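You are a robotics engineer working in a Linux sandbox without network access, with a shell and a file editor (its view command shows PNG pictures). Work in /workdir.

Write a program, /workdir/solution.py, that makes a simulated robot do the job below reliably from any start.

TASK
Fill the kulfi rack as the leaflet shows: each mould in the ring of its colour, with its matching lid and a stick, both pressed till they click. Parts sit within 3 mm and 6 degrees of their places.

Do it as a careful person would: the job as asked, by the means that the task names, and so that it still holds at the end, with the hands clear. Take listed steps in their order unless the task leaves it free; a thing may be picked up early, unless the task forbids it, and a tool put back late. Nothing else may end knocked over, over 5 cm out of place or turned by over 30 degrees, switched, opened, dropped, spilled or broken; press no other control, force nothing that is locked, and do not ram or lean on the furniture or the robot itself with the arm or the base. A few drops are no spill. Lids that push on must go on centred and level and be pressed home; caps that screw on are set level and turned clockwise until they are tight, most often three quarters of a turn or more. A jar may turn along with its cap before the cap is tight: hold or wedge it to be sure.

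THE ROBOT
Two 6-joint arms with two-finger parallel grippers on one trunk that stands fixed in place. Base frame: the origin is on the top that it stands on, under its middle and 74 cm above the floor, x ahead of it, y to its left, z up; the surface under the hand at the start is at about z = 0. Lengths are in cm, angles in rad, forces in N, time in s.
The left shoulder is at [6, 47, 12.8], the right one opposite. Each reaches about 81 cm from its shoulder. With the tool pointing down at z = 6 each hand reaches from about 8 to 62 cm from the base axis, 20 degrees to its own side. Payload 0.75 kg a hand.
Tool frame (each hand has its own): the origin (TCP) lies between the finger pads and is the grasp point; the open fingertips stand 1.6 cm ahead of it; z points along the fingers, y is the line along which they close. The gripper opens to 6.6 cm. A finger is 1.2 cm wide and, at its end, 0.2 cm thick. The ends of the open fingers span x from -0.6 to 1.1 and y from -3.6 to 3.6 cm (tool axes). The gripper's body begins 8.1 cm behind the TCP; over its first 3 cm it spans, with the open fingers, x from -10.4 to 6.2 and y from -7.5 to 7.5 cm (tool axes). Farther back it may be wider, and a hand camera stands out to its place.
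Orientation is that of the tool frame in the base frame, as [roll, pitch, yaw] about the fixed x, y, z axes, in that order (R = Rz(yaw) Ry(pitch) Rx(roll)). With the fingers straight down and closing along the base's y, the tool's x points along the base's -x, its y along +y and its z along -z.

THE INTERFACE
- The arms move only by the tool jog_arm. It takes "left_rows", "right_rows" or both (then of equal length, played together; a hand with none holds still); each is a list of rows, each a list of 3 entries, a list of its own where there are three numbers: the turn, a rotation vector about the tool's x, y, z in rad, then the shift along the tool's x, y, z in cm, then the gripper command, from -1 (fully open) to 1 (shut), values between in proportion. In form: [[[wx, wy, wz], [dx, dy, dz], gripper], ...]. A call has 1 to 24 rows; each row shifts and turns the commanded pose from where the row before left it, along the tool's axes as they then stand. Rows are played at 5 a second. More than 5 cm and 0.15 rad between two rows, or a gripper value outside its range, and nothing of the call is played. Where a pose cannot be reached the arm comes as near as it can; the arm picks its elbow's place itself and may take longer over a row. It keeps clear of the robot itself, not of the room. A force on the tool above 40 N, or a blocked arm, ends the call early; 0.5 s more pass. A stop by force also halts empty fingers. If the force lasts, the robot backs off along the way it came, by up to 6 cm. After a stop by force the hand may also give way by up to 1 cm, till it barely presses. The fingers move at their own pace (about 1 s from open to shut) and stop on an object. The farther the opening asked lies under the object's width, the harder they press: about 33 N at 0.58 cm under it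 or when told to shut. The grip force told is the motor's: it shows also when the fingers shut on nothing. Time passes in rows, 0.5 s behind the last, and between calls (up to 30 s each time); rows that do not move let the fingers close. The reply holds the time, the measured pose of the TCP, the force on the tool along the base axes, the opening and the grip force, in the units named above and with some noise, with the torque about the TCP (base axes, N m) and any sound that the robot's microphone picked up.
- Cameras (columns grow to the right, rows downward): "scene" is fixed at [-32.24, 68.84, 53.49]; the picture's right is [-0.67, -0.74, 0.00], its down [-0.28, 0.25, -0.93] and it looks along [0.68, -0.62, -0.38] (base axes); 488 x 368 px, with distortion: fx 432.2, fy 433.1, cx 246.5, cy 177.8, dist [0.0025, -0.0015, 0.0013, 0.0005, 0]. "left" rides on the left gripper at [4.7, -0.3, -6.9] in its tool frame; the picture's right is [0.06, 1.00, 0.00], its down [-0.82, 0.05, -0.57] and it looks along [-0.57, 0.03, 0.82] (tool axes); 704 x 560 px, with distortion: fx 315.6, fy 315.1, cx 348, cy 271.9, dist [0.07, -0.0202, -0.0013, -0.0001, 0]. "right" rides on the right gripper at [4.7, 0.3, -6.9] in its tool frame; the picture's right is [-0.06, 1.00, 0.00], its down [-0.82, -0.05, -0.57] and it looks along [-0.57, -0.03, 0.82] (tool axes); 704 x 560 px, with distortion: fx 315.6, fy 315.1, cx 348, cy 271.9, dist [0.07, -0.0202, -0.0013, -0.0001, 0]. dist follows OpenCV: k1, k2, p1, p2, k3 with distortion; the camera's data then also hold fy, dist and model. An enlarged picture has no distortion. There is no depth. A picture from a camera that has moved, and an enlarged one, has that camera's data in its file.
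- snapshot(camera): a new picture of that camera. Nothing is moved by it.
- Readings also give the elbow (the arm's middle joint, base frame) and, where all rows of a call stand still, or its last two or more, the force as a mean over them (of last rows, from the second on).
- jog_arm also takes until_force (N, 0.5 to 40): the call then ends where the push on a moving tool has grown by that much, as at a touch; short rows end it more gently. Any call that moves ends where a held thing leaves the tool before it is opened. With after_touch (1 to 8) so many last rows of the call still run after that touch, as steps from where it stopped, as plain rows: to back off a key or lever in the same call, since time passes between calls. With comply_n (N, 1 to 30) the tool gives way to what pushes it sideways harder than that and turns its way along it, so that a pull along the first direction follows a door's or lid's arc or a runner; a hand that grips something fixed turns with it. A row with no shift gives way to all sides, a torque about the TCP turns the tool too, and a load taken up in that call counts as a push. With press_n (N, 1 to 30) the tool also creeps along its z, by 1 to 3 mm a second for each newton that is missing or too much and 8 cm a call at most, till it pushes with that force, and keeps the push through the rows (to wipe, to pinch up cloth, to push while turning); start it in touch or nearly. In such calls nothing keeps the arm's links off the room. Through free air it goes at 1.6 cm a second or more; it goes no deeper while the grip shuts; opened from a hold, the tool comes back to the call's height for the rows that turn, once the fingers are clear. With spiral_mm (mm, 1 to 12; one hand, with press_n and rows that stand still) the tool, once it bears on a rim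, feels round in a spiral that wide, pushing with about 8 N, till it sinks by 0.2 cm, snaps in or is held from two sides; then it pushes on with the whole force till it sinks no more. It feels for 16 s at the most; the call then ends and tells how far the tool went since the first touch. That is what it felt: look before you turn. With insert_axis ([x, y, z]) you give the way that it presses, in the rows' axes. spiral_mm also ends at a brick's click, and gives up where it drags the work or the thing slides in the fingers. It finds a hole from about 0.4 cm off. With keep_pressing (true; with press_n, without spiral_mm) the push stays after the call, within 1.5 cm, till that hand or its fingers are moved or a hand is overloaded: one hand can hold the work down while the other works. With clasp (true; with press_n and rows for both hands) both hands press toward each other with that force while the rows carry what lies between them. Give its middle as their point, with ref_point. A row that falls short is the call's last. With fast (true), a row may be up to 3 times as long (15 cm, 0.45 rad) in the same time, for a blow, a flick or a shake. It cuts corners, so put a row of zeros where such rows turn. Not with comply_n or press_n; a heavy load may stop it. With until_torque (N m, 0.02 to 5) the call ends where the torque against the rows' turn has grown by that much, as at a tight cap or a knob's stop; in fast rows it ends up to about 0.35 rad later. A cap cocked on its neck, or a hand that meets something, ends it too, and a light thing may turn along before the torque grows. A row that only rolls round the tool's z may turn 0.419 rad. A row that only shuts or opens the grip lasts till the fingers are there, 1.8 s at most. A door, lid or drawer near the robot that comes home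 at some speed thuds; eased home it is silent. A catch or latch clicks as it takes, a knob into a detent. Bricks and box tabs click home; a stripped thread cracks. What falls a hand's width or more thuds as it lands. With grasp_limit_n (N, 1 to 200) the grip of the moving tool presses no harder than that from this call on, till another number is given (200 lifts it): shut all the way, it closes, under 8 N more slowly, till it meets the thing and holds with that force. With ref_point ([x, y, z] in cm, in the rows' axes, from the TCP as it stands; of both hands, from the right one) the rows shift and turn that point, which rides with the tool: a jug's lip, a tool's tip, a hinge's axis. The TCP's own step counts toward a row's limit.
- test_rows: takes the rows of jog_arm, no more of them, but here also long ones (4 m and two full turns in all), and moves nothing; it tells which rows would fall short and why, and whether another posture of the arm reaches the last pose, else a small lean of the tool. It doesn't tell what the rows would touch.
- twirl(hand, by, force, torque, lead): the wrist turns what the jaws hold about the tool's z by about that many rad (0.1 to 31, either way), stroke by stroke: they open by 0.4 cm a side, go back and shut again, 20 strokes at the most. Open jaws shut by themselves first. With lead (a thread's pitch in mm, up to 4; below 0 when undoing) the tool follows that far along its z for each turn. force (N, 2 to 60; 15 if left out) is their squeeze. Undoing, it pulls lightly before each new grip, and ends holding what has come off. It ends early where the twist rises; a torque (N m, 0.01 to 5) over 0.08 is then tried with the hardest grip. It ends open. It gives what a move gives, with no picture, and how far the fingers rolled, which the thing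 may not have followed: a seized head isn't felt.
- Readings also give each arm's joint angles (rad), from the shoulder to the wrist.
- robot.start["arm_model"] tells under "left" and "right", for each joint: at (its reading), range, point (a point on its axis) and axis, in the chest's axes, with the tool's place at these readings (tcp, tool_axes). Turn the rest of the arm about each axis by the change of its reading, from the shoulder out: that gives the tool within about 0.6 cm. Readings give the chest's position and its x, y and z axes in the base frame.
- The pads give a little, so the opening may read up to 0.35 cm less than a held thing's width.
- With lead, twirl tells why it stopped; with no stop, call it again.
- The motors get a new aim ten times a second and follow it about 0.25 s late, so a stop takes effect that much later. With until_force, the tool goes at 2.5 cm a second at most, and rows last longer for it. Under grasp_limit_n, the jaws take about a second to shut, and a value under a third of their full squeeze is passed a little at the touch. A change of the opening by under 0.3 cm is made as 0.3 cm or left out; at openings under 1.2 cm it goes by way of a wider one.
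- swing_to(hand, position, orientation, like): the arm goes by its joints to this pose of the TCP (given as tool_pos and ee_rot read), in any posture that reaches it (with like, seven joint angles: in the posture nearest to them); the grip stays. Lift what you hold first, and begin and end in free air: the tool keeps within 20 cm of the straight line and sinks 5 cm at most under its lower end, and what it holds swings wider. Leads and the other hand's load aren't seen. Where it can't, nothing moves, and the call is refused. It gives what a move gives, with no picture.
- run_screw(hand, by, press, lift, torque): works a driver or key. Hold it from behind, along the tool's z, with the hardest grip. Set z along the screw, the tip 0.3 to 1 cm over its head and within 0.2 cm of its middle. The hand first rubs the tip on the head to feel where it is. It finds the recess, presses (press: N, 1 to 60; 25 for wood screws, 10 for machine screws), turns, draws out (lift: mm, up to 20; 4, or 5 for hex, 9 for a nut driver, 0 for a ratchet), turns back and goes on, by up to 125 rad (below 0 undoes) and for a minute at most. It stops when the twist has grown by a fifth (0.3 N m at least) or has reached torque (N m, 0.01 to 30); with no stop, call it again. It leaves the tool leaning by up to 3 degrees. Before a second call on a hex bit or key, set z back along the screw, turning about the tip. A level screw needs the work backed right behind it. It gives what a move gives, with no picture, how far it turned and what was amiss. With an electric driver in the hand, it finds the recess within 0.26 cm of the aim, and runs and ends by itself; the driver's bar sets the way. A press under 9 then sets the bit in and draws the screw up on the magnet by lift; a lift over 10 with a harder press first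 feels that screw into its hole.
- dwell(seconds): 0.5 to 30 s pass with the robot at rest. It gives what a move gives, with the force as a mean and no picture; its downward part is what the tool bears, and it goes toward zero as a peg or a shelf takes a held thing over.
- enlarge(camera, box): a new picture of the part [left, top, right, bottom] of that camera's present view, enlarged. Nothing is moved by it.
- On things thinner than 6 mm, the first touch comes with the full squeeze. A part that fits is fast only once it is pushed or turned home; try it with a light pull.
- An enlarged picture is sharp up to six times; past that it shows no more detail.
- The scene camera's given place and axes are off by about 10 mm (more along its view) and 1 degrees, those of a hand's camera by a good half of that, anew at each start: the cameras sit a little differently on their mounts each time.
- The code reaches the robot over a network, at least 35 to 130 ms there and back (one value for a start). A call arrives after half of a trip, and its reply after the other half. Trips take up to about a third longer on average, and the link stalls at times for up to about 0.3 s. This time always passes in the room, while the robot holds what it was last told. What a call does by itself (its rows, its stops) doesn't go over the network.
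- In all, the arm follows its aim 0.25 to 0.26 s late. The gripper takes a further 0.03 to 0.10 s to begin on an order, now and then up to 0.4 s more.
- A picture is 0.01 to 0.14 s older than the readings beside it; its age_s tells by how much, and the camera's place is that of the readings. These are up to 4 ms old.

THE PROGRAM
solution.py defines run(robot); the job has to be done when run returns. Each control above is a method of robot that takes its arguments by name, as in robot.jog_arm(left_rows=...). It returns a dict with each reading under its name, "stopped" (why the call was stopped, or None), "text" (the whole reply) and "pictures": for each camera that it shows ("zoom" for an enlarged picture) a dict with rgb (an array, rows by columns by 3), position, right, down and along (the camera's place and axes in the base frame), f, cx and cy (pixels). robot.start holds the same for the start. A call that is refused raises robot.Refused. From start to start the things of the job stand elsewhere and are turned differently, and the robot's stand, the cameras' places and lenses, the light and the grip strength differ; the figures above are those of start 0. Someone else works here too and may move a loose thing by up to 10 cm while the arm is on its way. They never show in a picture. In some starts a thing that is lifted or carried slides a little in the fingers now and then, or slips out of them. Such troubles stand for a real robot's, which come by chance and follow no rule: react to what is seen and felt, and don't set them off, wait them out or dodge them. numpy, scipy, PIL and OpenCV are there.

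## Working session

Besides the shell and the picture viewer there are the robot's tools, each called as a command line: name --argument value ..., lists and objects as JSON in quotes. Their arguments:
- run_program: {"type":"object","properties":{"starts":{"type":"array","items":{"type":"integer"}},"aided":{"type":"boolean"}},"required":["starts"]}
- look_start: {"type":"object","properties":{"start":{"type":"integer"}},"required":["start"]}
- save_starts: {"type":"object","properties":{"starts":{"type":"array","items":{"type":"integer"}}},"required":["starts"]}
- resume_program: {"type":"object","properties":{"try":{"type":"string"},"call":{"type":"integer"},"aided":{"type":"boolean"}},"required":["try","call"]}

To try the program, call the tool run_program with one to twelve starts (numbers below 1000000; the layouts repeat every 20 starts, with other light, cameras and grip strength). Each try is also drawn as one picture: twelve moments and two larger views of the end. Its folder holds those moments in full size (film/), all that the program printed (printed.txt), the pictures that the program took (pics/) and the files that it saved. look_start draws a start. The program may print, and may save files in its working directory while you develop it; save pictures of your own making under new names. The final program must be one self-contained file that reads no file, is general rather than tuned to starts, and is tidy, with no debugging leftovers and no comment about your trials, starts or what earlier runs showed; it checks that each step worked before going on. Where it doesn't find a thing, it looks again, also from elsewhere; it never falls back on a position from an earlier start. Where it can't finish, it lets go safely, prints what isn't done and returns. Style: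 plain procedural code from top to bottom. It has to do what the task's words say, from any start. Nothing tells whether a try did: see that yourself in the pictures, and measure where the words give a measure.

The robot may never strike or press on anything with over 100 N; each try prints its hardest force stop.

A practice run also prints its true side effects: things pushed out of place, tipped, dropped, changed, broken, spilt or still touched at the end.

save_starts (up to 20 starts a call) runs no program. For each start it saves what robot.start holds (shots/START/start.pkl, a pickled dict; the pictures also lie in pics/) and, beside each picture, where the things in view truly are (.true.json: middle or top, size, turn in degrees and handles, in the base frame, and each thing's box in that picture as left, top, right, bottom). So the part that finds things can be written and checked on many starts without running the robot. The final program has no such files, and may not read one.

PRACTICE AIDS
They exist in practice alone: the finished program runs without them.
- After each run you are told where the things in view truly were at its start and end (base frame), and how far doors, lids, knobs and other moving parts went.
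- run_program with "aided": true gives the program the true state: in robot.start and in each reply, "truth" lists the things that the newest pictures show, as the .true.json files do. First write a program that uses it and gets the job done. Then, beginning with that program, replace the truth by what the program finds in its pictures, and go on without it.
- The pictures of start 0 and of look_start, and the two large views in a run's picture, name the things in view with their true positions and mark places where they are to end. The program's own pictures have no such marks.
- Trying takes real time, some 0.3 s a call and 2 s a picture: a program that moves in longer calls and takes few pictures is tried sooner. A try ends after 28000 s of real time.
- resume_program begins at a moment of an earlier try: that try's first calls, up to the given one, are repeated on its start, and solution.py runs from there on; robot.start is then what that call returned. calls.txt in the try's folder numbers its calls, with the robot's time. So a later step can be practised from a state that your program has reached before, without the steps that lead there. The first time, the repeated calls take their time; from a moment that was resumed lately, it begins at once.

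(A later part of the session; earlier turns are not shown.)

```bash
cd /workdir; ls; ls src tmp runs | head -150; wc -l src/*
```

```text
pics
runs
shots
solution.py
src
start0
tmp
runs:
003_start1
004_start1
005_start1
005_start12
006_start1
007_start8
008_start1
009_start1
010_start1
011_start1
012_start1
013_start1
014_start1
015_start1
016_start1
017_start1
017_start8
018_start0
018_start1
018_start14
018_start9
019_start102
019_start103
019_start104
019_start105
019_start106
019_start107
019_start110
019_start112
019_start113
019_start115
019_start116
019_start119

src:
a_head.py
b_arm.py
c_see.py
d_plan.py
e_survey.py
f_steps.py
z_dev.py

tmp:
a.png
b.png
build.py
c.png
c.py
crop.py
dbg.py
fing.py
geo.py
hands.png
kin.py
n.py
prof.py
r1.py
r2.py
r3.py
r4.py
r5.py
r6.py
r7.py
r8.py
rack.py
s.py
scenes0.png
scenes1.png
shape.py
sp.pkl
src_v1
st.py
t1.py
t10.py
t11.py
t12.py
t13.py
t14.py
t15.py
t16.py
t17.py
t18.py
t19.py
t2.py
t20.py
t21.py
t22.py
t23.py
t3.py
t4.py
t5.py
t6.py
t7.py
t8.py
t9.py
v.py
vis.py
   75 src/a_head.py
  163 src/b_arm.py
  371 src/c_see.py
  108 src/d_plan.py
  101 src/e_survey.py
  247 src/f_steps.py
   57 src/z_dev.py
 1122 total
```

```bash
cd /workdir; cat src/a_head.py src/b_arm.py
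```

```text
"""Fill the kulfi rack: moulds into their rings, then lids, then sticks.

Lengths are in cm and angles in rad. A pose is a pair (position, rotation matrix) in the base frame.
"""
import cv2
import numpy as np
from scipy.spatial.transform import Rotation

UP = np.array([0.0, 0.0, 1.0])
EYE = np.eye(3)

# Hue and its tolerance, in degrees.
HUES = {"pink": (335, 22), "yellow": (46, 10), "green": (120, 35), "orange": (20, 10), "blue": (215, 16)}

# The rack: ring centres on its top plate, and the leaflet's two groups of moulds.
RINGS = {"pink": (-7.6, 3.3), "yellow": (0.0, 3.3), "green": (7.6, 3.3), "orange": (-3.8, -3.3), "blue": (3.8, -3.3)}
MOULD_STEPS = (("green", "yellow", "pink"), ("blue", "orange"))
RACK_TOP, RING_OUTER, RING_INNER = 5.6, 2.89, 2.09
SEAT, BLOCK_TOP, SAFE_HEIGHT = 10.55, 5.0, 20.0

# Convex sections of the parts as (height, radius), from a mould's rim, a lid's lower edge, a stick's flange.
MOULD = ((-9.7, 1.35), (-1.25, 2.25), (-0.1, 2.25), (0.0, 2.165))
BORE, FILLING, LID_DEPTH = 2.047, -0.59, 0.85
LID = ((0.0, 2.6), (1.13, 2.6), (1.27, 2.53), (1.62, 0.8))
COLLAR = (0.49, 0.8)
FLANGE = ((0.0, 0.85), (0.25, 0.85), (0.55, 0.6))
HANDLE = ((0.55, 0.6), (3.87, 0.65), (4.3, 0.5))
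SHAFT = ((-4.5, 0.145), (-4.07, 0.308), (0.0, 0.308))

# For each kind of part: its height where it waits and its radius and top from there; where it is gripped,
# along the fingers and up the part; its width there; how far the fingers open for it; its height when carried.
PARTS = {
    "mould": {"rest": 10.1, "radius": 2.25, "top": 0.0, "pad": 0.6, "grip": -0.6, "width": 4.5, "open": 6.6, "carry": 23.3},
    "lid": {"rest": 0.4, "radius": 2.6, "top": 1.9, "pad": 1.2, "grip": 0.85, "width": 5.2, "open": 6.6, "carry": 14.0},
    "stick": {"rest": 5.0, "radius": 0.85, "top": 4.5, "pad": 0.9, "grip": 1.8, "width": 1.2, "open": 3.6, "carry": 17.6},
}

# The middle of the fingertips in the tool's axes, and each joint's stiffness in N cm per rad.
FINGERTIP = np.array([0.37, 0.0, 1.63])
STIFFNESS = np.array([60, 240, 250, 12, 70, 10]) * 100.0
JOINTS = [0, 1, 3, 4, 5, 6]
HAND_LENGTH, WRIST_REACH = 20.0, 58.5


def turn(vector):
    return Rotation.from_rotvec(vector).as_matrix()


def turn_vector(rot):
    return Rotation.from_matrix(rot).as_rotvec()


def unit(vector):
    return vector / np.linalg.norm(vector, axis=-1, keepdims=True)


def levelling(axis):
    """The least rotation that brings an axis upright."""
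    cross = np.cross(axis, UP)
    return turn(cross / max(np.linalg.norm(cross), 1e-9) * np.arctan2(np.linalg.norm(cross), axis[2]))


def lean_of(rot):
    return np.arccos(np.clip(rot[2, 2], -1, 1))


def attitude(heading, lean):
    """The tool pointing down, leaning forward along a heading, its closing line level."""
    return turn(UP * heading) @ turn([0, -lean, 0]) @ np.diag([-1.0, 1.0, -1.0])


def circle(height, radius, count=48):
    angle = np.arange(count) * 2 * np.pi / count
    return np.c_[radius * np.cos(angle), radius * np.sin(angle), np.full(count, height)]


# ---------------------------------------------------------------- arms

def make_arm(robot, side):
    """All that is known of one arm: its chain, its last aim and the corrections found by looking."""
    start = robot.start
    model, chest = start["arm_model"][side], np.array(start["chest position"])
    arm = {"robot": robot, "side": side, "zero": np.array(model["at"])[JOINTS],
           "points": np.array(model["point"])[JOINTS] + chest, "axes": unit(np.array(model["axis"])[JOINTS]),
           "range": np.array(model["range"])[JOINTS],
           "home": (np.array(model["tcp"]) + chest, turn(turn_vector(np.array(model["tool_axes"]).T))),
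           "skew": EYE, "offset": np.zeros(3), "play": np.zeros(6), "opening": 6.6, "clicks": 0, "parked": False}
    take_readings(arm, start)
    arm["aim"] = arm["read"]
    pos, rot = arm["read"]
    lens_pos, lens_rot = camera_pose(start["pictures"][side])
    arm["mount_given"] = arm["mount"] = (rot.T @ (lens_pos - pos), rot.T @ lens_rot)
    return arm


def take_readings(arm, reply):
    side = arm["side"]
    arm["read"] = (np.array(reply[side + "_tool_pos"]), Rotation.from_euler("xyz", reply[side + "_ee_rot"]).as_matrix())
    arm["joints"] = inverse(arm, *arm["read"], np.array(reply[side + "_joint angles"])[JOINTS])
    arm["width"] = reply[side + "_gripper_width"]
    arm["force"] = np.array(reply[side + "_force"])
    arm["clicks"] += "snap" in str(reply.get("heard"))


def fix_aim(arm):
    """Command the pose at which the arm stands, so that its aim is known exactly from here on."""
    robot, side = arm["robot"], arm["side"]
    try:
        take_readings(arm, robot.swing_to(hand=side, position=robot.start[side + "_tool_pos"],
                                          orientation=robot.start[side + "_ee_rot"], like=robot.start[side + "_joint angles"]))
    except robot.Refused:
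        print(f"The {side} arm's aim is taken from its readings.")


def forward(arm, joints):
    """The tool's pose and the Jacobian at these joint angles."""
    rot, shift, axes, points = EYE, np.zeros(3), [], []
    for axis, point, step in zip(arm["axes"], arm["points"], turn(arm["axes"] * (joints - arm["zero"])[:, None])):
        axes.append(rot @ axis)
        points.append(rot @ point + shift)
        shift, rot = shift + rot @ (point - step @ point), rot @ step
    pos = rot @ arm["home"][0] + shift
    return pos, rot @ arm["home"][1], np.vstack([np.cross(axes, pos - np.array(points)).T, np.transpose(axes)])


def inverse(arm, pos, rot, joints):
    """The joint angles for a pose, found from nearby ones."""
    weight = np.array([1, 1, 1, 20, 20, 20.0])
    for _ in range(25):
        at, facing, jacobian = forward(arm, joints)
        error = np.r_[pos - at, turn_vector(rot @ facing.T)] * weight
        if np.abs(error).max() < 0.002:
            break
        jacobian = jacobian * weight[:, None]
        step = np.linalg.solve(jacobian.T @ jacobian + 0.2 * np.eye(6), jacobian.T @ error)
        joints = joints + step / max(1.0, np.abs(step).max() / 0.4)
    return joints


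def bearing(arm, place):
    """The heading and the level distance from an arm's shoulder to a place."""
    way = place[:2] - arm["points"][1][:2]
    return np.arctan2(way[1], way[0]), np.linalg.norm(way)


def dead_band(arm):
    """Half the play that friction leaves each joint; the shoulder's grows with the reach."""
    return np.array([3.0, 0.28 * bearing(arm, arm["read"][0])[1] - 2, 8.0, 3.0, 4.5, 3.0]) * 1e-3


def tool_pose(arm):
    """Where the tool truly is, as far as the pictures have shown."""
    return arm["read"][0] + arm["offset"], arm["skew"] @ arm["read"][1]


def joint_lag(arm):
    return inverse(arm, *arm["aim"], arm["joints"]) - arm["joints"]


def play_rows(arm, aims, pace=3.0, **options):
    """Lead the commanded pose in straight lines through the given poses; tells whether the arm was stopped."""
    side, rows, (pos, rot) = arm["side"], [], arm["aim"]
    command = float(np.clip(1 - arm["opening"] / 3.3, -1, 1))
    for next_pos, next_rot in aims:
        spin, shift = turn_vector(rot.T @ next_rot), next_pos - pos
        count = int(max(1, np.ceil(np.linalg.norm(shift) / pace), np.ceil(np.linalg.norm(spin) / 0.12)))
        for _ in range(count):
            rows.append([(spin / count).tolist(), (rot.T @ shift / count).tolist(), command])
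            rot = rot @ turn(spin / count)
        pos = next_pos
    lag = joint_lag(arm)
    for first in range(0, len(rows), 24):
        reply = arm["robot"].jog_arm(**{side + "_rows": rows[first:first + 24]}, **options)
        take_readings(arm, reply)
        if reply["stopped"]:
            break
    arm["aim"], arm["parked"] = arm["read"] if reply["stopped"] else (pos, rot), False
    arm["play"] = np.clip(arm["play"] + joint_lag(arm) - lag, -dead_band(arm), dead_band(arm))
    return bool(reply["stopped"])


def sag(arm, place):
    return bearing(arm, place)[1] ** 2 / 2500


def travel(arm, *poses, pace=3.0):
    """Go through true poses in free air, allowing for the arm's sag but not for the last millimetres."""
    return play_rows(arm, [(pos - arm["offset"] + UP * sag(arm, pos), arm["skew"].T @ rot) for pos, rot in poses], pace)


def step_to(arm, pos, rot, pace=1.0):
    """A short move to a true pose, with each joint led across its dead band; tells whether the tool met something.

    The shoulder sticks and jumps, so it is not turned back for a trifle: the other joints keep the tool over its place.
    """
    band, (at, facing) = dead_band(arm), arm["read"]
    pos, rot = pos - arm["offset"], arm["skew"].T @ rot
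    change = inverse(arm, pos, rot, arm["joints"]) - arm["joints"]
    if change[1] * arm["play"][1] < 0 and abs(change[1]) < 0.5 * band[1]:
        jacobian = forward(arm, arm["joints"])[2] * np.array([1, 1, 0.3, 8, 8, 8])[:, None]
        change = np.insert(np.linalg.lstsq(np.delete(jacobian, 1, 1), jacobian @ change, rcond=None)[0], 1, 0)
        pos, rot, _ = forward(arm, arm["joints"] + change)
    lead = forward(arm, arm["joints"] + change)[2] @ ((band * np.sign(change) - arm["play"]) * np.clip(np.abs(change) / 0.002 - 0.3, 0, 1))
    lag = np.clip(arm["aim"][0] - at, [-0.7, -0.7, -0.4], [0.7, 0.7, 2 * sag(arm, at) + 0.6])
    stopped = play_rows(arm, [(pos + lag + lead[:3], turn(lead[3:]) @ rot @ facing.T @ arm["aim"][1])], pace)
    return stopped or arm["force"][2] > 11


def settle(arm, pos, rot, within=0.08, tries=5):
    """Step to a true pose till the readings agree with it; the height may be off by more, the farther the arm reaches."""
    for _ in range(tries):
        touched = step_to(arm, pos, rot)
        at, facing = tool_pose(arm)
        level = abs(at[2] - pos[2]) < within + sag(arm, pos) / 5
        if touched or (level and np.linalg.norm((at - pos)[:2]) < within and np.linalg.norm(turn_vector(facing.T @ rot)) < 0.02):
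            break


def set_fingers(arm, opening):
    arm["opening"] = opening
    play_rows(arm, [arm["aim"]] * 2)


def press_home(arm):
    """Push straight down, harder step by step, till a click is heard; then ease off. Tells whether it clicked.

    Each joint is commanded as far beyond its place as its share of the push will bend it, so the tool does not skid.
    """
    (anchor, rot), lag, aside, clicks = arm["read"], joint_lag(arm), np.zeros(3), arm["clicks"]
    for push in (4, 4, *range(8, 57, 4)):
        joints = inverse(arm, np.array([*anchor[:2], arm["read"][0][2]]), rot, arm["joints"])
        aside += 0.8 * (anchor - arm["read"][0]) * [1, 1, 0]
        pos, facing, _ = forward(arm, joints + lag - forward(arm, joints)[2][2] * push / STIFFNESS)
        stopped = play_rows(arm, [(pos + aside, facing)])
        if stopped or arm["clicks"] > clicks or arm["force"][2] > 34 or anchor[2] - arm["read"][0][2] > 2.0:
            break
    play_rows(arm, [forward(arm, joints + lag)[:2]])
    return arm["clicks"] > clicks
```

```bash
cd /workdir; cat src/c_see.py
```

```text
# ---------------------------------------------------------------- pictures

def camera_pose(picture):
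    axes = np.array([picture["right"], picture["down"], picture["along"]], float).T
    return np.array(picture["position"], float), turn(turn_vector(axes))


def make_view(arm, picture):
    """A hand camera's picture without distortion, with the pose that was read for it."""
    lens = np.array([[picture["f"], 0, picture["cx"]], [0, picture.get("fy", picture["f"]), picture["cy"]], [0, 0, 1]])
    rgb = picture["rgb"].astype(np.float32) / 255
    border = np.zeros(rgb.shape[:2], np.uint8)
    if picture.get("dist") is not None:
        maps = cv2.initUndistortRectifyMap(lens, np.array(picture["dist"], float), None, lens, rgb.shape[1::-1], cv2.CV_32FC1)
        rgb = np.clip(cv2.remap(rgb, *maps, cv2.INTER_CUBIC, borderMode=cv2.BORDER_REPLICATE), 0, 1)
        border = cv2.dilate(cv2.remap(border, *maps, cv2.INTER_NEAREST, borderValue=1), np.ones((7, 7)))
    pos, rot = camera_pose(picture)
    rot = rot @ arm["mount_given"][1].T
    smooth = cv2.GaussianBlur(rgb, (0, 0), 0.8)
    view = {"lens": lens, "light": rgb ** 2.2, "rgb": smooth, "hsv": cv2.cvtColor(smooth, cv2.COLOR_RGB2HSV),
            "read": (pos - rot @ arm["mount_given"][0], rot), "width": arm["width"], "hidden": border, "maps": {}}
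    return locate_view(arm, view)


def locate_view(arm, view):
    """Give a view the true poses of tool and camera, by the arm's present corrections."""
    pos, rot = view["read"][0] + arm["offset"], arm["skew"] @ view["read"][1]
    view["tool"], view["camera"] = (pos, rot), (pos + rot @ arm["mount"][0], rot @ arm["mount"][1])
    return view


def look(arm):
    return without_fingers(make_view(arm, arm["robot"].snapshot(camera=arm["side"])["pictures"][arm["side"]]))


def likeness(view, colour):
    """How much each pixel looks like a colour, a white stick or a dark finger."""
    if colour not in view["maps"]:
        hue, saturation, value = view["hsv"].transpose(2, 0, 1)
        if colour == "dark":
            like = np.clip(1.2 - 1.6 * value, 0, 1)
        elif colour == "white":
            like = np.clip(1 - 1.6 * saturation, 0, 1) * np.clip(value / 0.3 - 0.5, 0, 1)
        elif colour in ("any", "shade"):
            like = np.full_like(value, 0.5)
        else:
            middle, tolerance = HUES[colour]
            off = np.abs((hue - middle + 180) % 360 - 180)
            like = np.clip((tolerance - off) / 8 + 0.5, 0, 1) * saturation * np.clip(value / 0.12 - 0.5, 0, 1)
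        view["maps"][colour] = like.astype(np.float32)
    return view["maps"][colour]


def project(view, points):
    local = (points - view["camera"][0]) @ view["camera"][1]
    return local[..., :2] / np.maximum(local[..., 2:], 0.5) * view["lens"].diagonal()[:2] + view["lens"][:2, 2]


def sample(image, pixels):
    return cv2.remap(image, pixels.astype(np.float32), None, cv2.INTER_LINEAR)


def in_picture(view, pixels, margin=6):
    return ((pixels > margin) & (pixels < np.array(view["hsv"].shape[1::-1]) - margin)).all(-1)


def without(view, *bodies):
    """A copy of a view in which all that lies behind these convex bodies, each given by points, is disregarded."""
    hidden = view["hidden"].copy()
    for points in bodies:
        corners = cv2.convexHull(np.clip(project(view, points), -4000, 4000).round().astype(np.int32))
        cv2.fillConvexPoly(hidden, corners, 1)
        cv2.polylines(hidden, [corners], True, 1, 9)
    return {**view, "hidden": hidden}


def finger_points(opening, side):
    """Points on the edges of one finger, in the tool's axes."""
    return np.array([(x + slope * back, side * (opening / 2 + depth * (0.2 + 0.457 * back)), FINGERTIP[2] - back)
                     for x, slope in ((0.874, 0.194), (-0.13, -0.338)) for depth in (0, 1) for back in np.arange(0, 8.5)])


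def without_fingers(view):
    pos, rot = view["tool"]
    return without(view, *[finger_points(view["width"], side) @ rot.T + pos for side in (-1, 1)])


def visible(view, pixels):
    return in_picture(view, pixels) & (sample(view["hidden"], pixels[None])[0] == 0)


def body_points(pose, section, count=64):
    return np.vstack([circle(*level, count) for level in section]) @ pose[1].T + pose[0]


def rim_contour(view, points, colour, outward=1):
    """A closed curve as (points, normals in the picture, colour); the normals lead out of the colour."""
    pixels = project(view, points)
    along = np.roll(pixels, -1, 0) - np.roll(pixels, 1, 0)
    normals = unit(along[:, ::-1] * [1, -1] + 1e-9)
    return points, normals * outward * np.sign(((pixels - pixels.mean(0)) * normals).sum()), colour


def hull_contour(view, pose, section, colour, count=96):
    """The outline of a convex turned body."""
    points = body_points(pose, section)
    pixels = project(view, points)
    order = cv2.convexHull(pixels.astype(np.float32), returnPoints=False)[:, 0]
    order = np.r_[order, order[0]]
    length = np.r_[0, np.cumsum(np.linalg.norm(np.diff(pixels[order], axis=0), axis=1))]
    spots = np.linspace(0, length[-1], count, endpoint=False)
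    return rim_contour(view, np.transpose([np.interp(spots, length, column) for column in points[order].T]), colour)


def trimmed(view, contour, other, inside):
    """The part of a contour that the picture shows inside, or outside, another one."""
    polygon = project(view, other[0]).astype(np.float32)
    depth = np.array([cv2.pointPolygonTest(polygon, (float(u), float(v)), True) for u, v in project(view, contour[0])])
    keep = depth > 0 if inside else depth < -2
    return contour[0][keep], contour[1][keep], contour[2]


def finger_contours(view, pose, colour):
    contours = []
    for side in (-1, 1):
        mirror = np.array([1, side, 1])
        front, back = (np.array([x, view["width"] / 2, FINGERTIP[2]]) for x in (0.874, -0.13))
        for start, way, first, last, outward in ((front, back - front, 0.2, 0.8, 1), (back, [-0.338, 0.088, -1], 0.2, 2.5, 1),
                                                 (front + [0, 0.18, 0], [0.194, 0.457, -1], 0.15, 1.5, -1)):
            points = (start + np.linspace(first, last, 12)[:, None] * way) * mirror @ pose[1].T + pose[0]
            along = np.gradient(project(view, points), axis=0)
            contours.append((points, unit(along[:, ::-1] * [-1, 1]) * outward * side, colour))
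    return contours


def rack_contours(view, pose, colour=None):
    return [rim_contour(view, (circle(0, radius) + [*spot, 0]) @ pose[1].T + pose[0], name, outward)
            for name, spot in RINGS.items() for radius, outward in ((RING_OUTER, 1), (RING_INNER, -1))]


def mould_contours(view, pose, colour):
    lip, filling = (rim_contour(view, circle(height, BORE) @ pose[1].T + pose[0], colour, -1) for height in (0, FILLING))
    return [hull_contour(view, pose, MOULD, colour), trimmed(view, lip, filling, True), trimmed(view, filling, lip, True)]


def above_rack(contour, rim):
    """The part of a seated mould's contour that stands out of the rack."""
    keep = (contour[0] - rim[0]) @ rim[1][:, 2] > RACK_TOP - SEAT + 0.3
    return contour[0][keep], contour[1][keep], contour[2]


def seated_contours(view, pose, colour):
    outline, *inner = mould_contours(view, pose, colour)
    return [above_rack(outline, pose), *inner]


def lid_contours(view, pose, colour):
    collar = [rim_contour(view, circle(LID[-1][0], radius, 24) @ pose[1].T + pose[0], "shade") for radius in COLLAR]
    return [hull_contour(view, pose, LID, colour), *collar]


def covered_contours(view, pose, colour):
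    """A seated mould with its lid on, and the ring that it stands in; the pose is the lid's."""
    rim = (pose[0] + pose[1][:, 2] * LID_DEPTH, pose[1])
    (lid, *collar), mould = lid_contours(view, pose, colour), hull_contour(view, rim, MOULD, colour)
    ring = rim_contour(view, circle(RACK_TOP - SEAT, RING_OUTER) @ rim[1].T + rim[0], colour)
    ring = trimmed(view, trimmed(view, ring, mould, False), lid, False)
    return [trimmed(view, lid, mould, False), above_rack(trimmed(view, mould, lid, False), rim), ring, *collar]


def filled_contours(view, pose, filled):
    """The rack's rings and what stands in them, as far as nearer moulds leave them in sight."""
    rims = {colour: pose[0] + pose[1] @ [*spot, SEAT - RACK_TOP] for colour, spot in RINGS.items()}
    contours, nearer = [], []
    for colour in sorted(rims, key=lambda colour: np.linalg.norm(rims[colour] - view["camera"][0])):
        rim, level = (rims[colour], pose[1]), filled[colour]
        if (rim[0] - view["camera"][0]) @ view["camera"][1][:, 2] < 2.5:
            continue
        own = [rim_contour(view, circle(RACK_TOP - SEAT, radius) @ rim[1].T + rim[0], colour, outward)
               for radius, outward in ((RING_OUTER, 1), (RING_INNER, -1))]
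        lid = (rim[0] - rim[1][:, 2] * LID_DEPTH, rim[1])
        hulls = [hull_contour(view, *body, colour) for body in ((rim, MOULD), (lid, LID))[:level]]
        if level:
            own = covered_contours(view, lid, colour) if level > 1 else seated_contours(view, rim, colour) + [trimmed(view, own[0], hulls[0], False)]
        for hull in nearer:
            own = [trimmed(view, contour, hull, False) for contour in own]
        contours, nearer = contours + own, nearer + hulls
    return contours


def stick_contours(view, pose, colour):
    flange, handle = hull_contour(view, pose, FLANGE, colour, 40), hull_contour(view, pose, HANDLE, colour, 64)
    return [trimmed(view, flange, handle, False), trimmed(view, handle, flange, False)]


def whole_stick_contours(view, pose, colour):
    shaft = trimmed(view, hull_contour(view, pose, SHAFT, colour), hull_contour(view, pose, FLANGE, colour, 40), False)
    return stick_contours(view, pose, colour) + [shaft]


def find_edges(view, colour, pixels, normals, reach, contrast_weight):
    """How far along each normal the colour ends, to a fraction of a pixel, and where such an edge was found.

    With a contrast weight, a mere change of shade on the colour counts as an edge too.
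    """
    offsets = np.arange(-reach - 5, reach + 5.1, 0.5)
    lines = pixels[:, None] + offsets[None, :, None] * normals[:, None]
    like, light = sample(likeness(view, colour), lines), sample(view["light"], lines)
    kernel = np.array([[1, 1, 1, 1, 0.5, 0, -0.5, -1, -1, -1, -1]]) / 4.5
    shading = np.linalg.norm(cv2.filter2D(light ** 0.45, -1, kernel), axis=2)
    on_colour = np.clip(cv2.filter2D(like, -1, np.maximum(kernel, 0)) / 0.15 - 1, 0, 1)
    contrast_weight = 8.0 if colour == "shade" else contrast_weight
    drop = np.maximum(cv2.filter2D(like, -1, kernel), 0) + contrast_weight * on_colour * np.maximum(shading - 0.02, 0)
    index = (drop * (np.abs(offsets) <= reach) * (1 - 0.3 * np.abs(offsets) / reach)).argmax(1)
    rows = np.arange(len(pixels))
    found = (drop[rows, index] > 0.13) & (np.abs(offsets[index]) < reach) & in_picture(view, lines[rows, index])
    shift = np.zeros(len(pixels))
    for _ in range(2):
        index = np.clip(index + np.round(2 * shift).astype(int), 7, len(offsets) - 8)
        strip = light[rows[:, None], index[:, None] + np.arange(-7, 8)]
        beyond = strip[:, -3:].mean(1, keepdims=True)
        contrast = strip[:, :3].mean(1, keepdims=True) - beyond
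        share = ((strip[:, 2:-2] - beyond) * contrast).sum(2) / ((contrast ** 2).sum(2) + 1e-9)
        shift = (np.clip(share, -0.1, 1.1).sum(1) - 5.5) / 2
    return offsets[index] + shift, found


def fit(view, contours_of, pose, colour, spread, reaches=(12, 6, 3, 2.5), contrast_weight=2.0):
    """Move a pose till its contours lie on the picture's edges.

    spread tells how far the pose may be off, in x, y, z and about them. Returns the pose and the
    share of the contour points that lie on an edge; points out of sight count little.
    """
    state, prior = np.zeros(6), np.diag(1 / np.square(spread))
    pos, rot = pose
    for reach in reaches:
        points, normals, edges, total = [np.zeros((0, 3))], [np.zeros((0, 2))], [np.zeros((0, 2))], 0
        for curve, across, name in contours_of(view, (pos, rot), colour):
            if len(curve) and (name != "shade" or reach < 5):
                pixels = project(view, curve)
                distance, found = find_edges(view, name, pixels, across, reach, contrast_weight * min(1, 4 / reach))
                shown = visible(view, pixels)
                total += np.count_nonzero(shown) + 0.2 * np.count_nonzero(~shown)
                found &= shown
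                points.append(curve[found])
                normals.append(across[found])
                edges.append((pixels + distance[:, None] * across)[found])
        points, normals, edges = (np.vstack(points) - pos) @ rot, np.vstack(normals), np.vstack(edges)
        for scale in np.geomspace(reach / 2, max(0.4, reach / 8), 5):
            levers = points @ rot.T
            miss = ((edges - project(view, pos + levers)) * normals).sum(1)
            slope = np.stack([((project(view, pos + levers + 0.01 * axis) - project(view, pos + levers)) * normals).sum(1)
                              for axis in EYE], 1) * 100
            slope = np.hstack([slope, np.cross(levers, slope)])
            weighted = slope.T / (1 + (miss / scale) ** 2) ** 2
            state += np.linalg.solve(weighted @ slope + prior, weighted @ miss - prior @ state)
            pos, rot = pose[0] + state[:3], turn(state[3:]) @ pose[1]
    return (pos, rot), np.count_nonzero(np.abs(miss) < 1.0) / max(total, 1)


def polish(view, contours_of, found, colour, spread):
    """Try to better a fit, given as (pose, support), from poses that look much alike in this picture."""
    right = view["camera"][1][:, 0]
    for _ in range(2):
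        (pos, rot), support = found
        ray = unit(pos - view["camera"][0])
        for shift, tilt in [(sign * shift, sign * tilt) for sign in (1, -1)
                            for shift, tilt in ((0.4 * ray, 0), (0.3 * rot[:, 2], 0), (0 * ray, 0.07))]:
            if found[1] < 0.85:
                trial = fit(view, contours_of, (pos + shift, turn(right * tilt) @ rot), colour, spread, (8, 5, 3, 2.5))
                found = max(found, trial, key=lambda item: item[1])
        if found[1] < support + 0.03:
            break
    return found


def ring_scores(view, colour, centres, coloured, plain):
    """For each centre, how much more colour lies at the coloured radii round it than at the plain ones."""
    like = cv2.GaussianBlur(likeness(view, colour), (0, 0), 0.7)
    pixels = {radius: project(view, centres[:, None] + circle(0, radius, 16)) for radius in coloured + plain}
    band = np.max([sample(like, pixels[radius]) for radius in coloured], 0)
    steps = [((band - sample(like, pixels[radius])) * in_picture(view, pixels[radius], 1)).mean(1) for radius in plain]
    return np.min(steps, 0)


def grid_round(centre, span, step):
    offsets = np.arange(-span, span + step / 2, step)
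    x, y = np.meshgrid(offsets, offsets, indexing="ij")
    return centre + np.c_[x.ravel(), y.ravel(), np.zeros(x.size)]


def best_spots(scores, centres, count, apart):
    spots, scores = [], scores.copy()
    while len(spots) < count and scores.max() > 0.06:
        spots.append(centres[scores.argmax()])
        scores[np.linalg.norm(centres - spots[-1], axis=1) < apart] = 0
    return spots


def search_rack(view, near, span):
    """The rack's pose from its coloured rings, or None."""
    step, reach = 0.4, span + 9
    centres = grid_round(np.array([near[0], near[1], RACK_TOP]), reach, step)
    size = int(np.sqrt(len(centres)))
    maps = {name: ring_scores(view, name, centres, (2.5,), (3.4,)).reshape(size, size).astype(np.float32) for name in RINGS}
    maps = {name: cv2.dilate(scores, np.ones((3, 3))) + scores for name, scores in maps.items()}
    best = (0, None)
    for heading in np.radians(np.arange(0, 360, 3)):
        rot = turn(UP * heading)
        total = sum(np.roll(maps[name], -np.round((rot @ [*spot, 0])[:2] / step).astype(int), (0, 1)) for name, spot in RINGS.items())
        if total.max() > best[0]:
            best = (total.max(), (centres[total.argmax()], rot))
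    if best[1] is None:
        return None
    pose, support = fit(view, rack_contours, best[1], None, [2, 2, 1.5, 0.1, 0.1, 0.1], (12, 10, 6, 3, 2.5), 0.0)
    return pose if support > 0.3 and lean_of(pose[1]) < 0.2 and abs(pose[0][2] - RACK_TOP) < 3.5 else None


OUTLINES = {"mould": mould_contours, "seated": seated_contours, "lid": lid_contours, "covered": covered_contours,
            "stick": stick_contours, "whole stick": whole_stick_contours}


def outline_steps(view, colour, pixels, normals, gap):
    """How clearly a colour ends at these pixels."""
    inside, outside = pixels - gap * normals, pixels + (gap + 1) * normals
    like = sample(likeness(view, colour), inside)
    contrast = np.minimum(np.linalg.norm(sample(view["rgb"], inside) - sample(view["rgb"], outside), axis=-1) / 0.15, 1)
    return like - sample(likeness(view, colour), outside) + (colour != "white") * np.minimum(like, 0.45) * contrast


def search_parts(view, kind, colour, near, span, count=3):
    """Upright parts of one kind and colour round a place and at its height, as (pose, support), the best first."""
    centres, scores = [near[None]], [np.zeros(1)]
    for middle in grid_round(near, 3 * np.ceil(span / 3 - 0.5), 3.0):
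        if in_picture(view, project(view, middle), -40):
            contours = [contour for contour in OUTLINES[kind](view, (middle, EYE), colour) if contour[2] != "shade"]
            points, normals = (np.vstack([contour[part] for contour in contours])[::2] for part in (0, 1))
            centres.append(grid_round(middle, 1.4, 0.2))
            pixels = project(view, points + (centres[-1] - middle)[:, None])
            gap = max(2.0, 0.14 * view["lens"][0, 0] / np.linalg.norm(middle - view["camera"][0]))
            shown = in_picture(view, pixels) & (sample(view["hidden"], pixels) == 0)
            within = np.abs(centres[-1] - near).max(1) < span
            scores.append((outline_steps(view, colour, pixels, normals, gap) * shown).mean(1) * within)
    found = []
    for spot in best_spots(np.concatenate(scores), np.vstack(centres), count, 0.7 if kind == "stick" else 2.0):
        pose, support = fit(view, OUTLINES[kind], (spot, EYE), colour, [1, 1, 0.5, 0.04, 0.04, 1e-4], (8, 5, 3, 2.5),
                            0.0 if colour == "white" else 2.0)
        if support > 0.25 and abs(pose[0][2] - near[2]) < 1.5:
            found.append((pose, support))
    return sorted(found, key=lambda item: -item[1])


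def calibrate_mount(arm, views):
    """Find the camera's true place on the hand from the fingertips that it sees."""
    shifts = np.stack(np.meshgrid(*[np.arange(-1.6, 1.61, 0.16)] * 3), -1).reshape(-1, 1, 3)
    mounts = []
    for view in views:
        pos, rot = locate_view(arm, view)["tool"]
        contours = finger_contours(view, (pos, rot), "dark")
        points, normals = (np.vstack([contour[part] for contour in contours]) for part in (0, 1))
        pixels, dark = project(view, points + shifts), cv2.GaussianBlur(likeness(view, "dark"), (0, 0), 2)
        shift = shifts[(sample(dark, pixels - 4 * normals) - sample(dark, pixels + 4 * normals)).mean(1).argmax(), 0]
        (pos, rot), support = fit(view, finger_contours, (pos + shift, rot), "dark", [1, 1, 1, 0.01, 0.01, 0.01], (8, 4, 2.5), 0.0)
        if support > 0.6:
            mounts.append(np.r_[rot.T @ (view["camera"][0] - pos), turn_vector(rot.T @ view["camera"][1] @ arm["mount"][1].T)])
    if mounts:
        middle = np.median(mounts, 0)
        arm["mount"] = (middle[:3], turn(middle[3:]) @ arm["mount"][1])
    return bool(mounts)
```

```bash
cd /workdir; cat src/d_plan.py src/e_survey.py
```

```text
# ---------------------------------------------------------------- planning

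def ring_place(scene, colour, height=RACK_TOP):
    pos, rot = scene["rack"]
    return pos + rot @ [*RINGS[colour], height - RACK_TOP]


def along(heading):
    return np.array([np.cos(heading), np.sin(heading), 0.0])


def grasp_pose(kind, place, rot):
    """The tool's pose that has an upright part at this place between the pads."""
    return place + UP * PARTS[kind]["grip"] - rot @ [FINGERTIP[0], 0, PARTS[kind]["pad"]], rot


def least_lean(arm, place):
    """How far the tool must lean away from the shoulder to bring its TCP to a place."""
    distance, height = bearing(arm, place)[1], place[2] - arm["points"][1][2]
    for lean in np.radians(np.arange(0, 62, 2)):
        if np.hypot(distance - HAND_LENGTH * np.sin(lean), height + HAND_LENGTH * np.cos(lean)) < WRIST_REACH + 1.2 * lean:
            break
    return lean


def wrist_distance(arm, pose):
    """How far from the shoulder the wrist must be for a true pose of the tool."""
    return np.linalg.norm(pose[0] - arm["offset"] - HAND_LENGTH * arm["skew"].T @ pose[1][:, 2] - arm["points"][1])


def obstacles(scene, spared):
    """Upright cylinders (x, y, radius, top) round all that stands on the table, but for the part at one place."""
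    pos, rot = scene["rack"]
    rows = [(*(pos + rot @ [x, y, 0])[:2], 4.6, RACK_TOP) for x in (-7.6, -2.5, 2.5, 7.6) for y in (-3.3, 3.3)]
    rows += [(*place[:2], 3.0, BLOCK_TOP) for place in scene["block"]]
    for kind in ("mould", "lid", "stick"):
        rows += [(*place[:2], PARTS[kind]["radius"], place[2] + PARTS[kind]["top"])
                 for place in scene[kind].values() if np.linalg.norm(place[:2] - spared[:2]) > 1.5]
    # The robot's post, and whatever lies beyond the parts: the leaflet ahead, other things to the right.
    far, right = max(x + radius for x, _, radius, _ in rows), min(y - radius for _, y, radius, _ in rows)
    return np.array(rows + [(0, 0, 5, 40), (30, right - 204, 200, 8)] + [(far + 199 + top / 2, 0, 200, top) for top in (5, 10, 15, 20, 27)])


def hand_points(opening):
    """Points on the gripper's body, its camera and its fingers, in the tool's axes."""
    body = [(x, y, z) for x in np.linspace(-10.4, 6.2, 8) for y in np.linspace(-7.5, 7.5, 7) for z in (-8.1, -11.1, -14)
            if x > -4 or abs(y) < 3]
    return np.vstack([body, finger_points(opening, -1), finger_points(opening, 1), [(5.5, y, -6.5) for y in (-1.5, 0, 1.5)]])


def clearance(pose, opening, cylinders):
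    points = (hand_points(opening) @ pose[1].T + pose[0])[:, None]
    aside = np.linalg.norm(points[..., :2] - cylinders[:, :2], axis=2) - cylinders[:, 2]
    return np.maximum(aside, points[..., 2] - cylinders[:, 3]).min()


def follow(arm, joints, poses):
    """Lead the joints along straight lines through poses; returns them and their least margin to limits and a straight wrist."""
    margin = np.inf
    for pos, rot in poses:
        start, facing, _ = forward(arm, joints)
        spin = turn_vector(rot @ facing.T)
        count = int(2 + np.linalg.norm(pos - start) / 6 + np.linalg.norm(spin) / 0.3)
        for share in np.arange(1, count + 1) / count:
            aim = start + share * (pos - start)
            joints = inverse(arm, aim, turn(share * spin) @ facing, joints)
            margin = min(margin, (joints - arm["range"][:, 0]).min(), (arm["range"][:, 1] - joints).min(), joints[4] - 0.15)
            if margin < 0 or np.linalg.norm(forward(arm, joints)[0] - aim) > 0.1:
                return joints, -1.0
    return joints, margin


def route_to(arm, pose):
    """Poses that lead the empty hand to a pose: straight, or with the tool upright on the way."""
    if follow(arm, arm["joints"], [pose])[1] > 0.05:
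        return [pose]
    route = []
    for pos, _ in (tool_pose(arm), pose):
        heading, distance = bearing(arm, pos)
        route.append((pos - along(heading) * max(0, distance - 42), attitude(heading, 0)))
    return route + [pose]


def carry_route(arm, kind, target, lean):
    """Poses that bring a part over its target, the last stretch straight away from the shoulder."""
    heading, over = bearing(arm, target)[0], np.array([*target[:2], PARTS[kind]["carry"]])
    return [grasp_pose(kind, over - back * along(heading), attitude(heading, lean)) for back in (8, 0)]


def plan_grasp(arm, scene, kind, place, target):
    """The tool's attitude for taking a part so that it can be set down upright at the target, or None."""
    lean = max(least_lean(arm, grasp_pose(kind, np.array([*spot[:2], PARTS[kind]["carry"]]), attitude(bearing(arm, spot)[0], 0.5))[0])
               for spot in (place, target))
    radial, cylinders = bearing(arm, place)[0], obstacles(scene, place)
    options = []
    for more, cost in ((0.0, 0.25 * (lean > 0)), (0.06, 0.1), (0.14, 0.5), (0.24, 1.0)):
        for swing in np.radians(np.arange(-140, 141, 10)):
            rot = attitude(radial + swing, lean + more)
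            room = clearance(grasp_pose(kind, place, rot), PARTS[kind]["open"], cylinders)
            options.append((min(room, 2.0) - 0.3 * abs(swing) - cost, room, swing, lean + more))
    for _, room, swing, lean in sorted(options, reverse=True):
        rot = attitude(radial + swing, lean)
        low, high = grasp_pose(kind, place, rot), grasp_pose(kind, np.array([*place[:2], PARTS[kind]["carry"]]), rot)
        upright = inverse(arm, high[0], attitude(radial, 0), arm["zero"] + [radial - arm["zero"][0], 0, 0, 0, 0, 0])
        if room > 0.2 and follow(arm, upright, [high, low, high] + carry_route(arm, kind, target, lean))[1] > 0.12:
            return rot, lean
    return None

# ---------------------------------------------------------------- finding things

def rise(arm, height):
    """Lift the TCP to a height, drawing it toward the shoulder as far as the reach asks."""
    pos, rot = tool_pose(arm)
    if pos[2] < height - 1:
        top = np.array([*pos[:2], height])
        wrist = top - HAND_LENGTH * rot[:, 2]
        heading, distance = bearing(arm, wrist)
        excess = distance - np.sqrt(WRIST_REACH ** 2 - (wrist[2] - arm["points"][1][2]) ** 2)
        travel(arm, (top - along(heading) * max(0, excess), rot))


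def go_to(arm, pose):
    """Bring the empty hand to a pose, over the tops of all things."""
    rise(arm, SAFE_HEIGHT)
    travel(arm, *route_to(arm, pose), pace=4.0)


def park(arm):
    if not arm["parked"]:
        go_to(arm, (np.array([24.0, np.sign(arm["points"][1][1]) * 42, 25.0]), attitude(0, 0)))
        arm["parked"] = True


def look_from(arm, x, y, height, heading):
    """A picture with the tool upright, from this place or from as near to it as the arm reaches."""
    pos = np.array([x, y, height], float)
    way, distance = bearing(arm, pos)
    reach = np.sqrt(WRIST_REACH ** 2 - (height + HAND_LENGTH - arm["points"][1][2]) ** 2)
    go_to(arm, (pos - along(way) * max(0, distance - reach), attitude(heading, 0)))
    arm["robot"].dwell(seconds=0.5)
    return look(arm)


def find_rack(arm):
    """Look over the middle of the table, from several places if need be; returns the rack's pose."""
    for x, y in ((32, 6), (20, 4), (44, 6), (32, -8), (32, 20)):
        heading = bearing(arm, np.array([x, y]))[0]
        view = look_from(arm, *([x, y] - 11 * along(heading)[:2]), 25, heading)
        if arm["mount"] is arm["mount_given"]:
            calibrate_mount(arm, [view])
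        rack = search_rack(without_fingers(locate_view(arm, view)), (x, y), 16)
        if rack is not None:
            return rack
    raise RuntimeError("the rack was not found")


def calibrate(arm):
    """Find how the tool truly stands against its readings, from three pictures of the empty rack; returns the rack's pose."""
    for _ in range(3):
        centre = find_rack(arm)[0]
        heading, distance = bearing(arm, centre)
        views = []
        for back, aside in ((0, -8), (0, 8), (9, 0)):
            spot = centre - along(heading) * (max(7, distance - 50) + back) + along(heading + np.pi / 2) * aside
            views.append(look_from(arm, *spot[:2], 21, heading - aside / 30))
        calibrate_mount(arm, views)
        racks = [search_rack(without_fingers(locate_view(arm, view)), centre, 3) for view in views]
        if any(rack is None for rack in racks):
            continue
        seen = np.array([(view["tool"][0] - pos) @ rot for view, (pos, rot) in zip(views, racks)])
        read = np.array([view["read"][0] for view in views])
        moments = (seen - seen.mean(0)).T @ (read - read.mean(0))
        facing = turn(UP * np.arctan2(moments[0, 1] - moments[1, 0], moments[0, 0] + moments[1, 1]))
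        centres = read - seen @ facing.T
        if np.abs(centres - centres.mean(0)).max() < 0.6:
            skews = [facing @ rot.T @ view["tool"][1] @ view["read"][1].T for view, (_, rot) in zip(views, racks)]
            arm["skew"] = Rotation.from_matrix(skews).mean().as_matrix()
            arm["offset"] = UP * (RACK_TOP - centres[:, 2].mean())
            return centres.mean(0) + arm["offset"], facing
    raise RuntimeError("the rack was not seen well enough")


def in_rack(scene, place):
    local = (place - scene["rack"][0]) @ scene["rack"][1]
    return abs(local[0]) < 12 and abs(local[1]) < 7.5


def survey(arm, scene, kind, wanted):
    """Find the waiting parts of one kind: moulds and lids of the wanted colours, or the wanted number of sticks."""
    sign = np.sign(arm["points"][1][1])
    middle, height = (34, 27) if kind == "mould" else (-18, 22)
    found = {}
    for x, y in [(x, y) for y in (middle, middle - 14 * sign, middle + 14 * sign) for x in (21, 34, 45)]:
        view, near = look_from(arm, x, y, height, 0), np.array([x + 5, y, PARTS[kind]["rest"]])
        for colour, count in [("white", 8)] if kind == "stick" else [(colour, 3) for colour in wanted]:
            for (place, _), support in search_parts(view, kind, colour, near, 18, count):
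                key = colour
                if kind == "stick":
                    key = next((key for key in found if np.linalg.norm(found[key][1] - place) < 2.2), len(found))
                if support > found.get(key, [0.5])[0] and not in_rack(scene, place):
                    found[key] = (support, np.array([*place[:2], PARTS[kind]["rest"]]))
        if sum(support > 0.6 for support, _ in found.values()) >= len(wanted):
            break
    if kind == "stick":
        found = dict(zip(wanted, sorted(found.values(), key=lambda item: -item[0])))
    scene[kind].update({key: place for key, (_, place) in found.items()})
    if len(found) < len(wanted):
        raise RuntimeError(f"not every {kind} was found")
```

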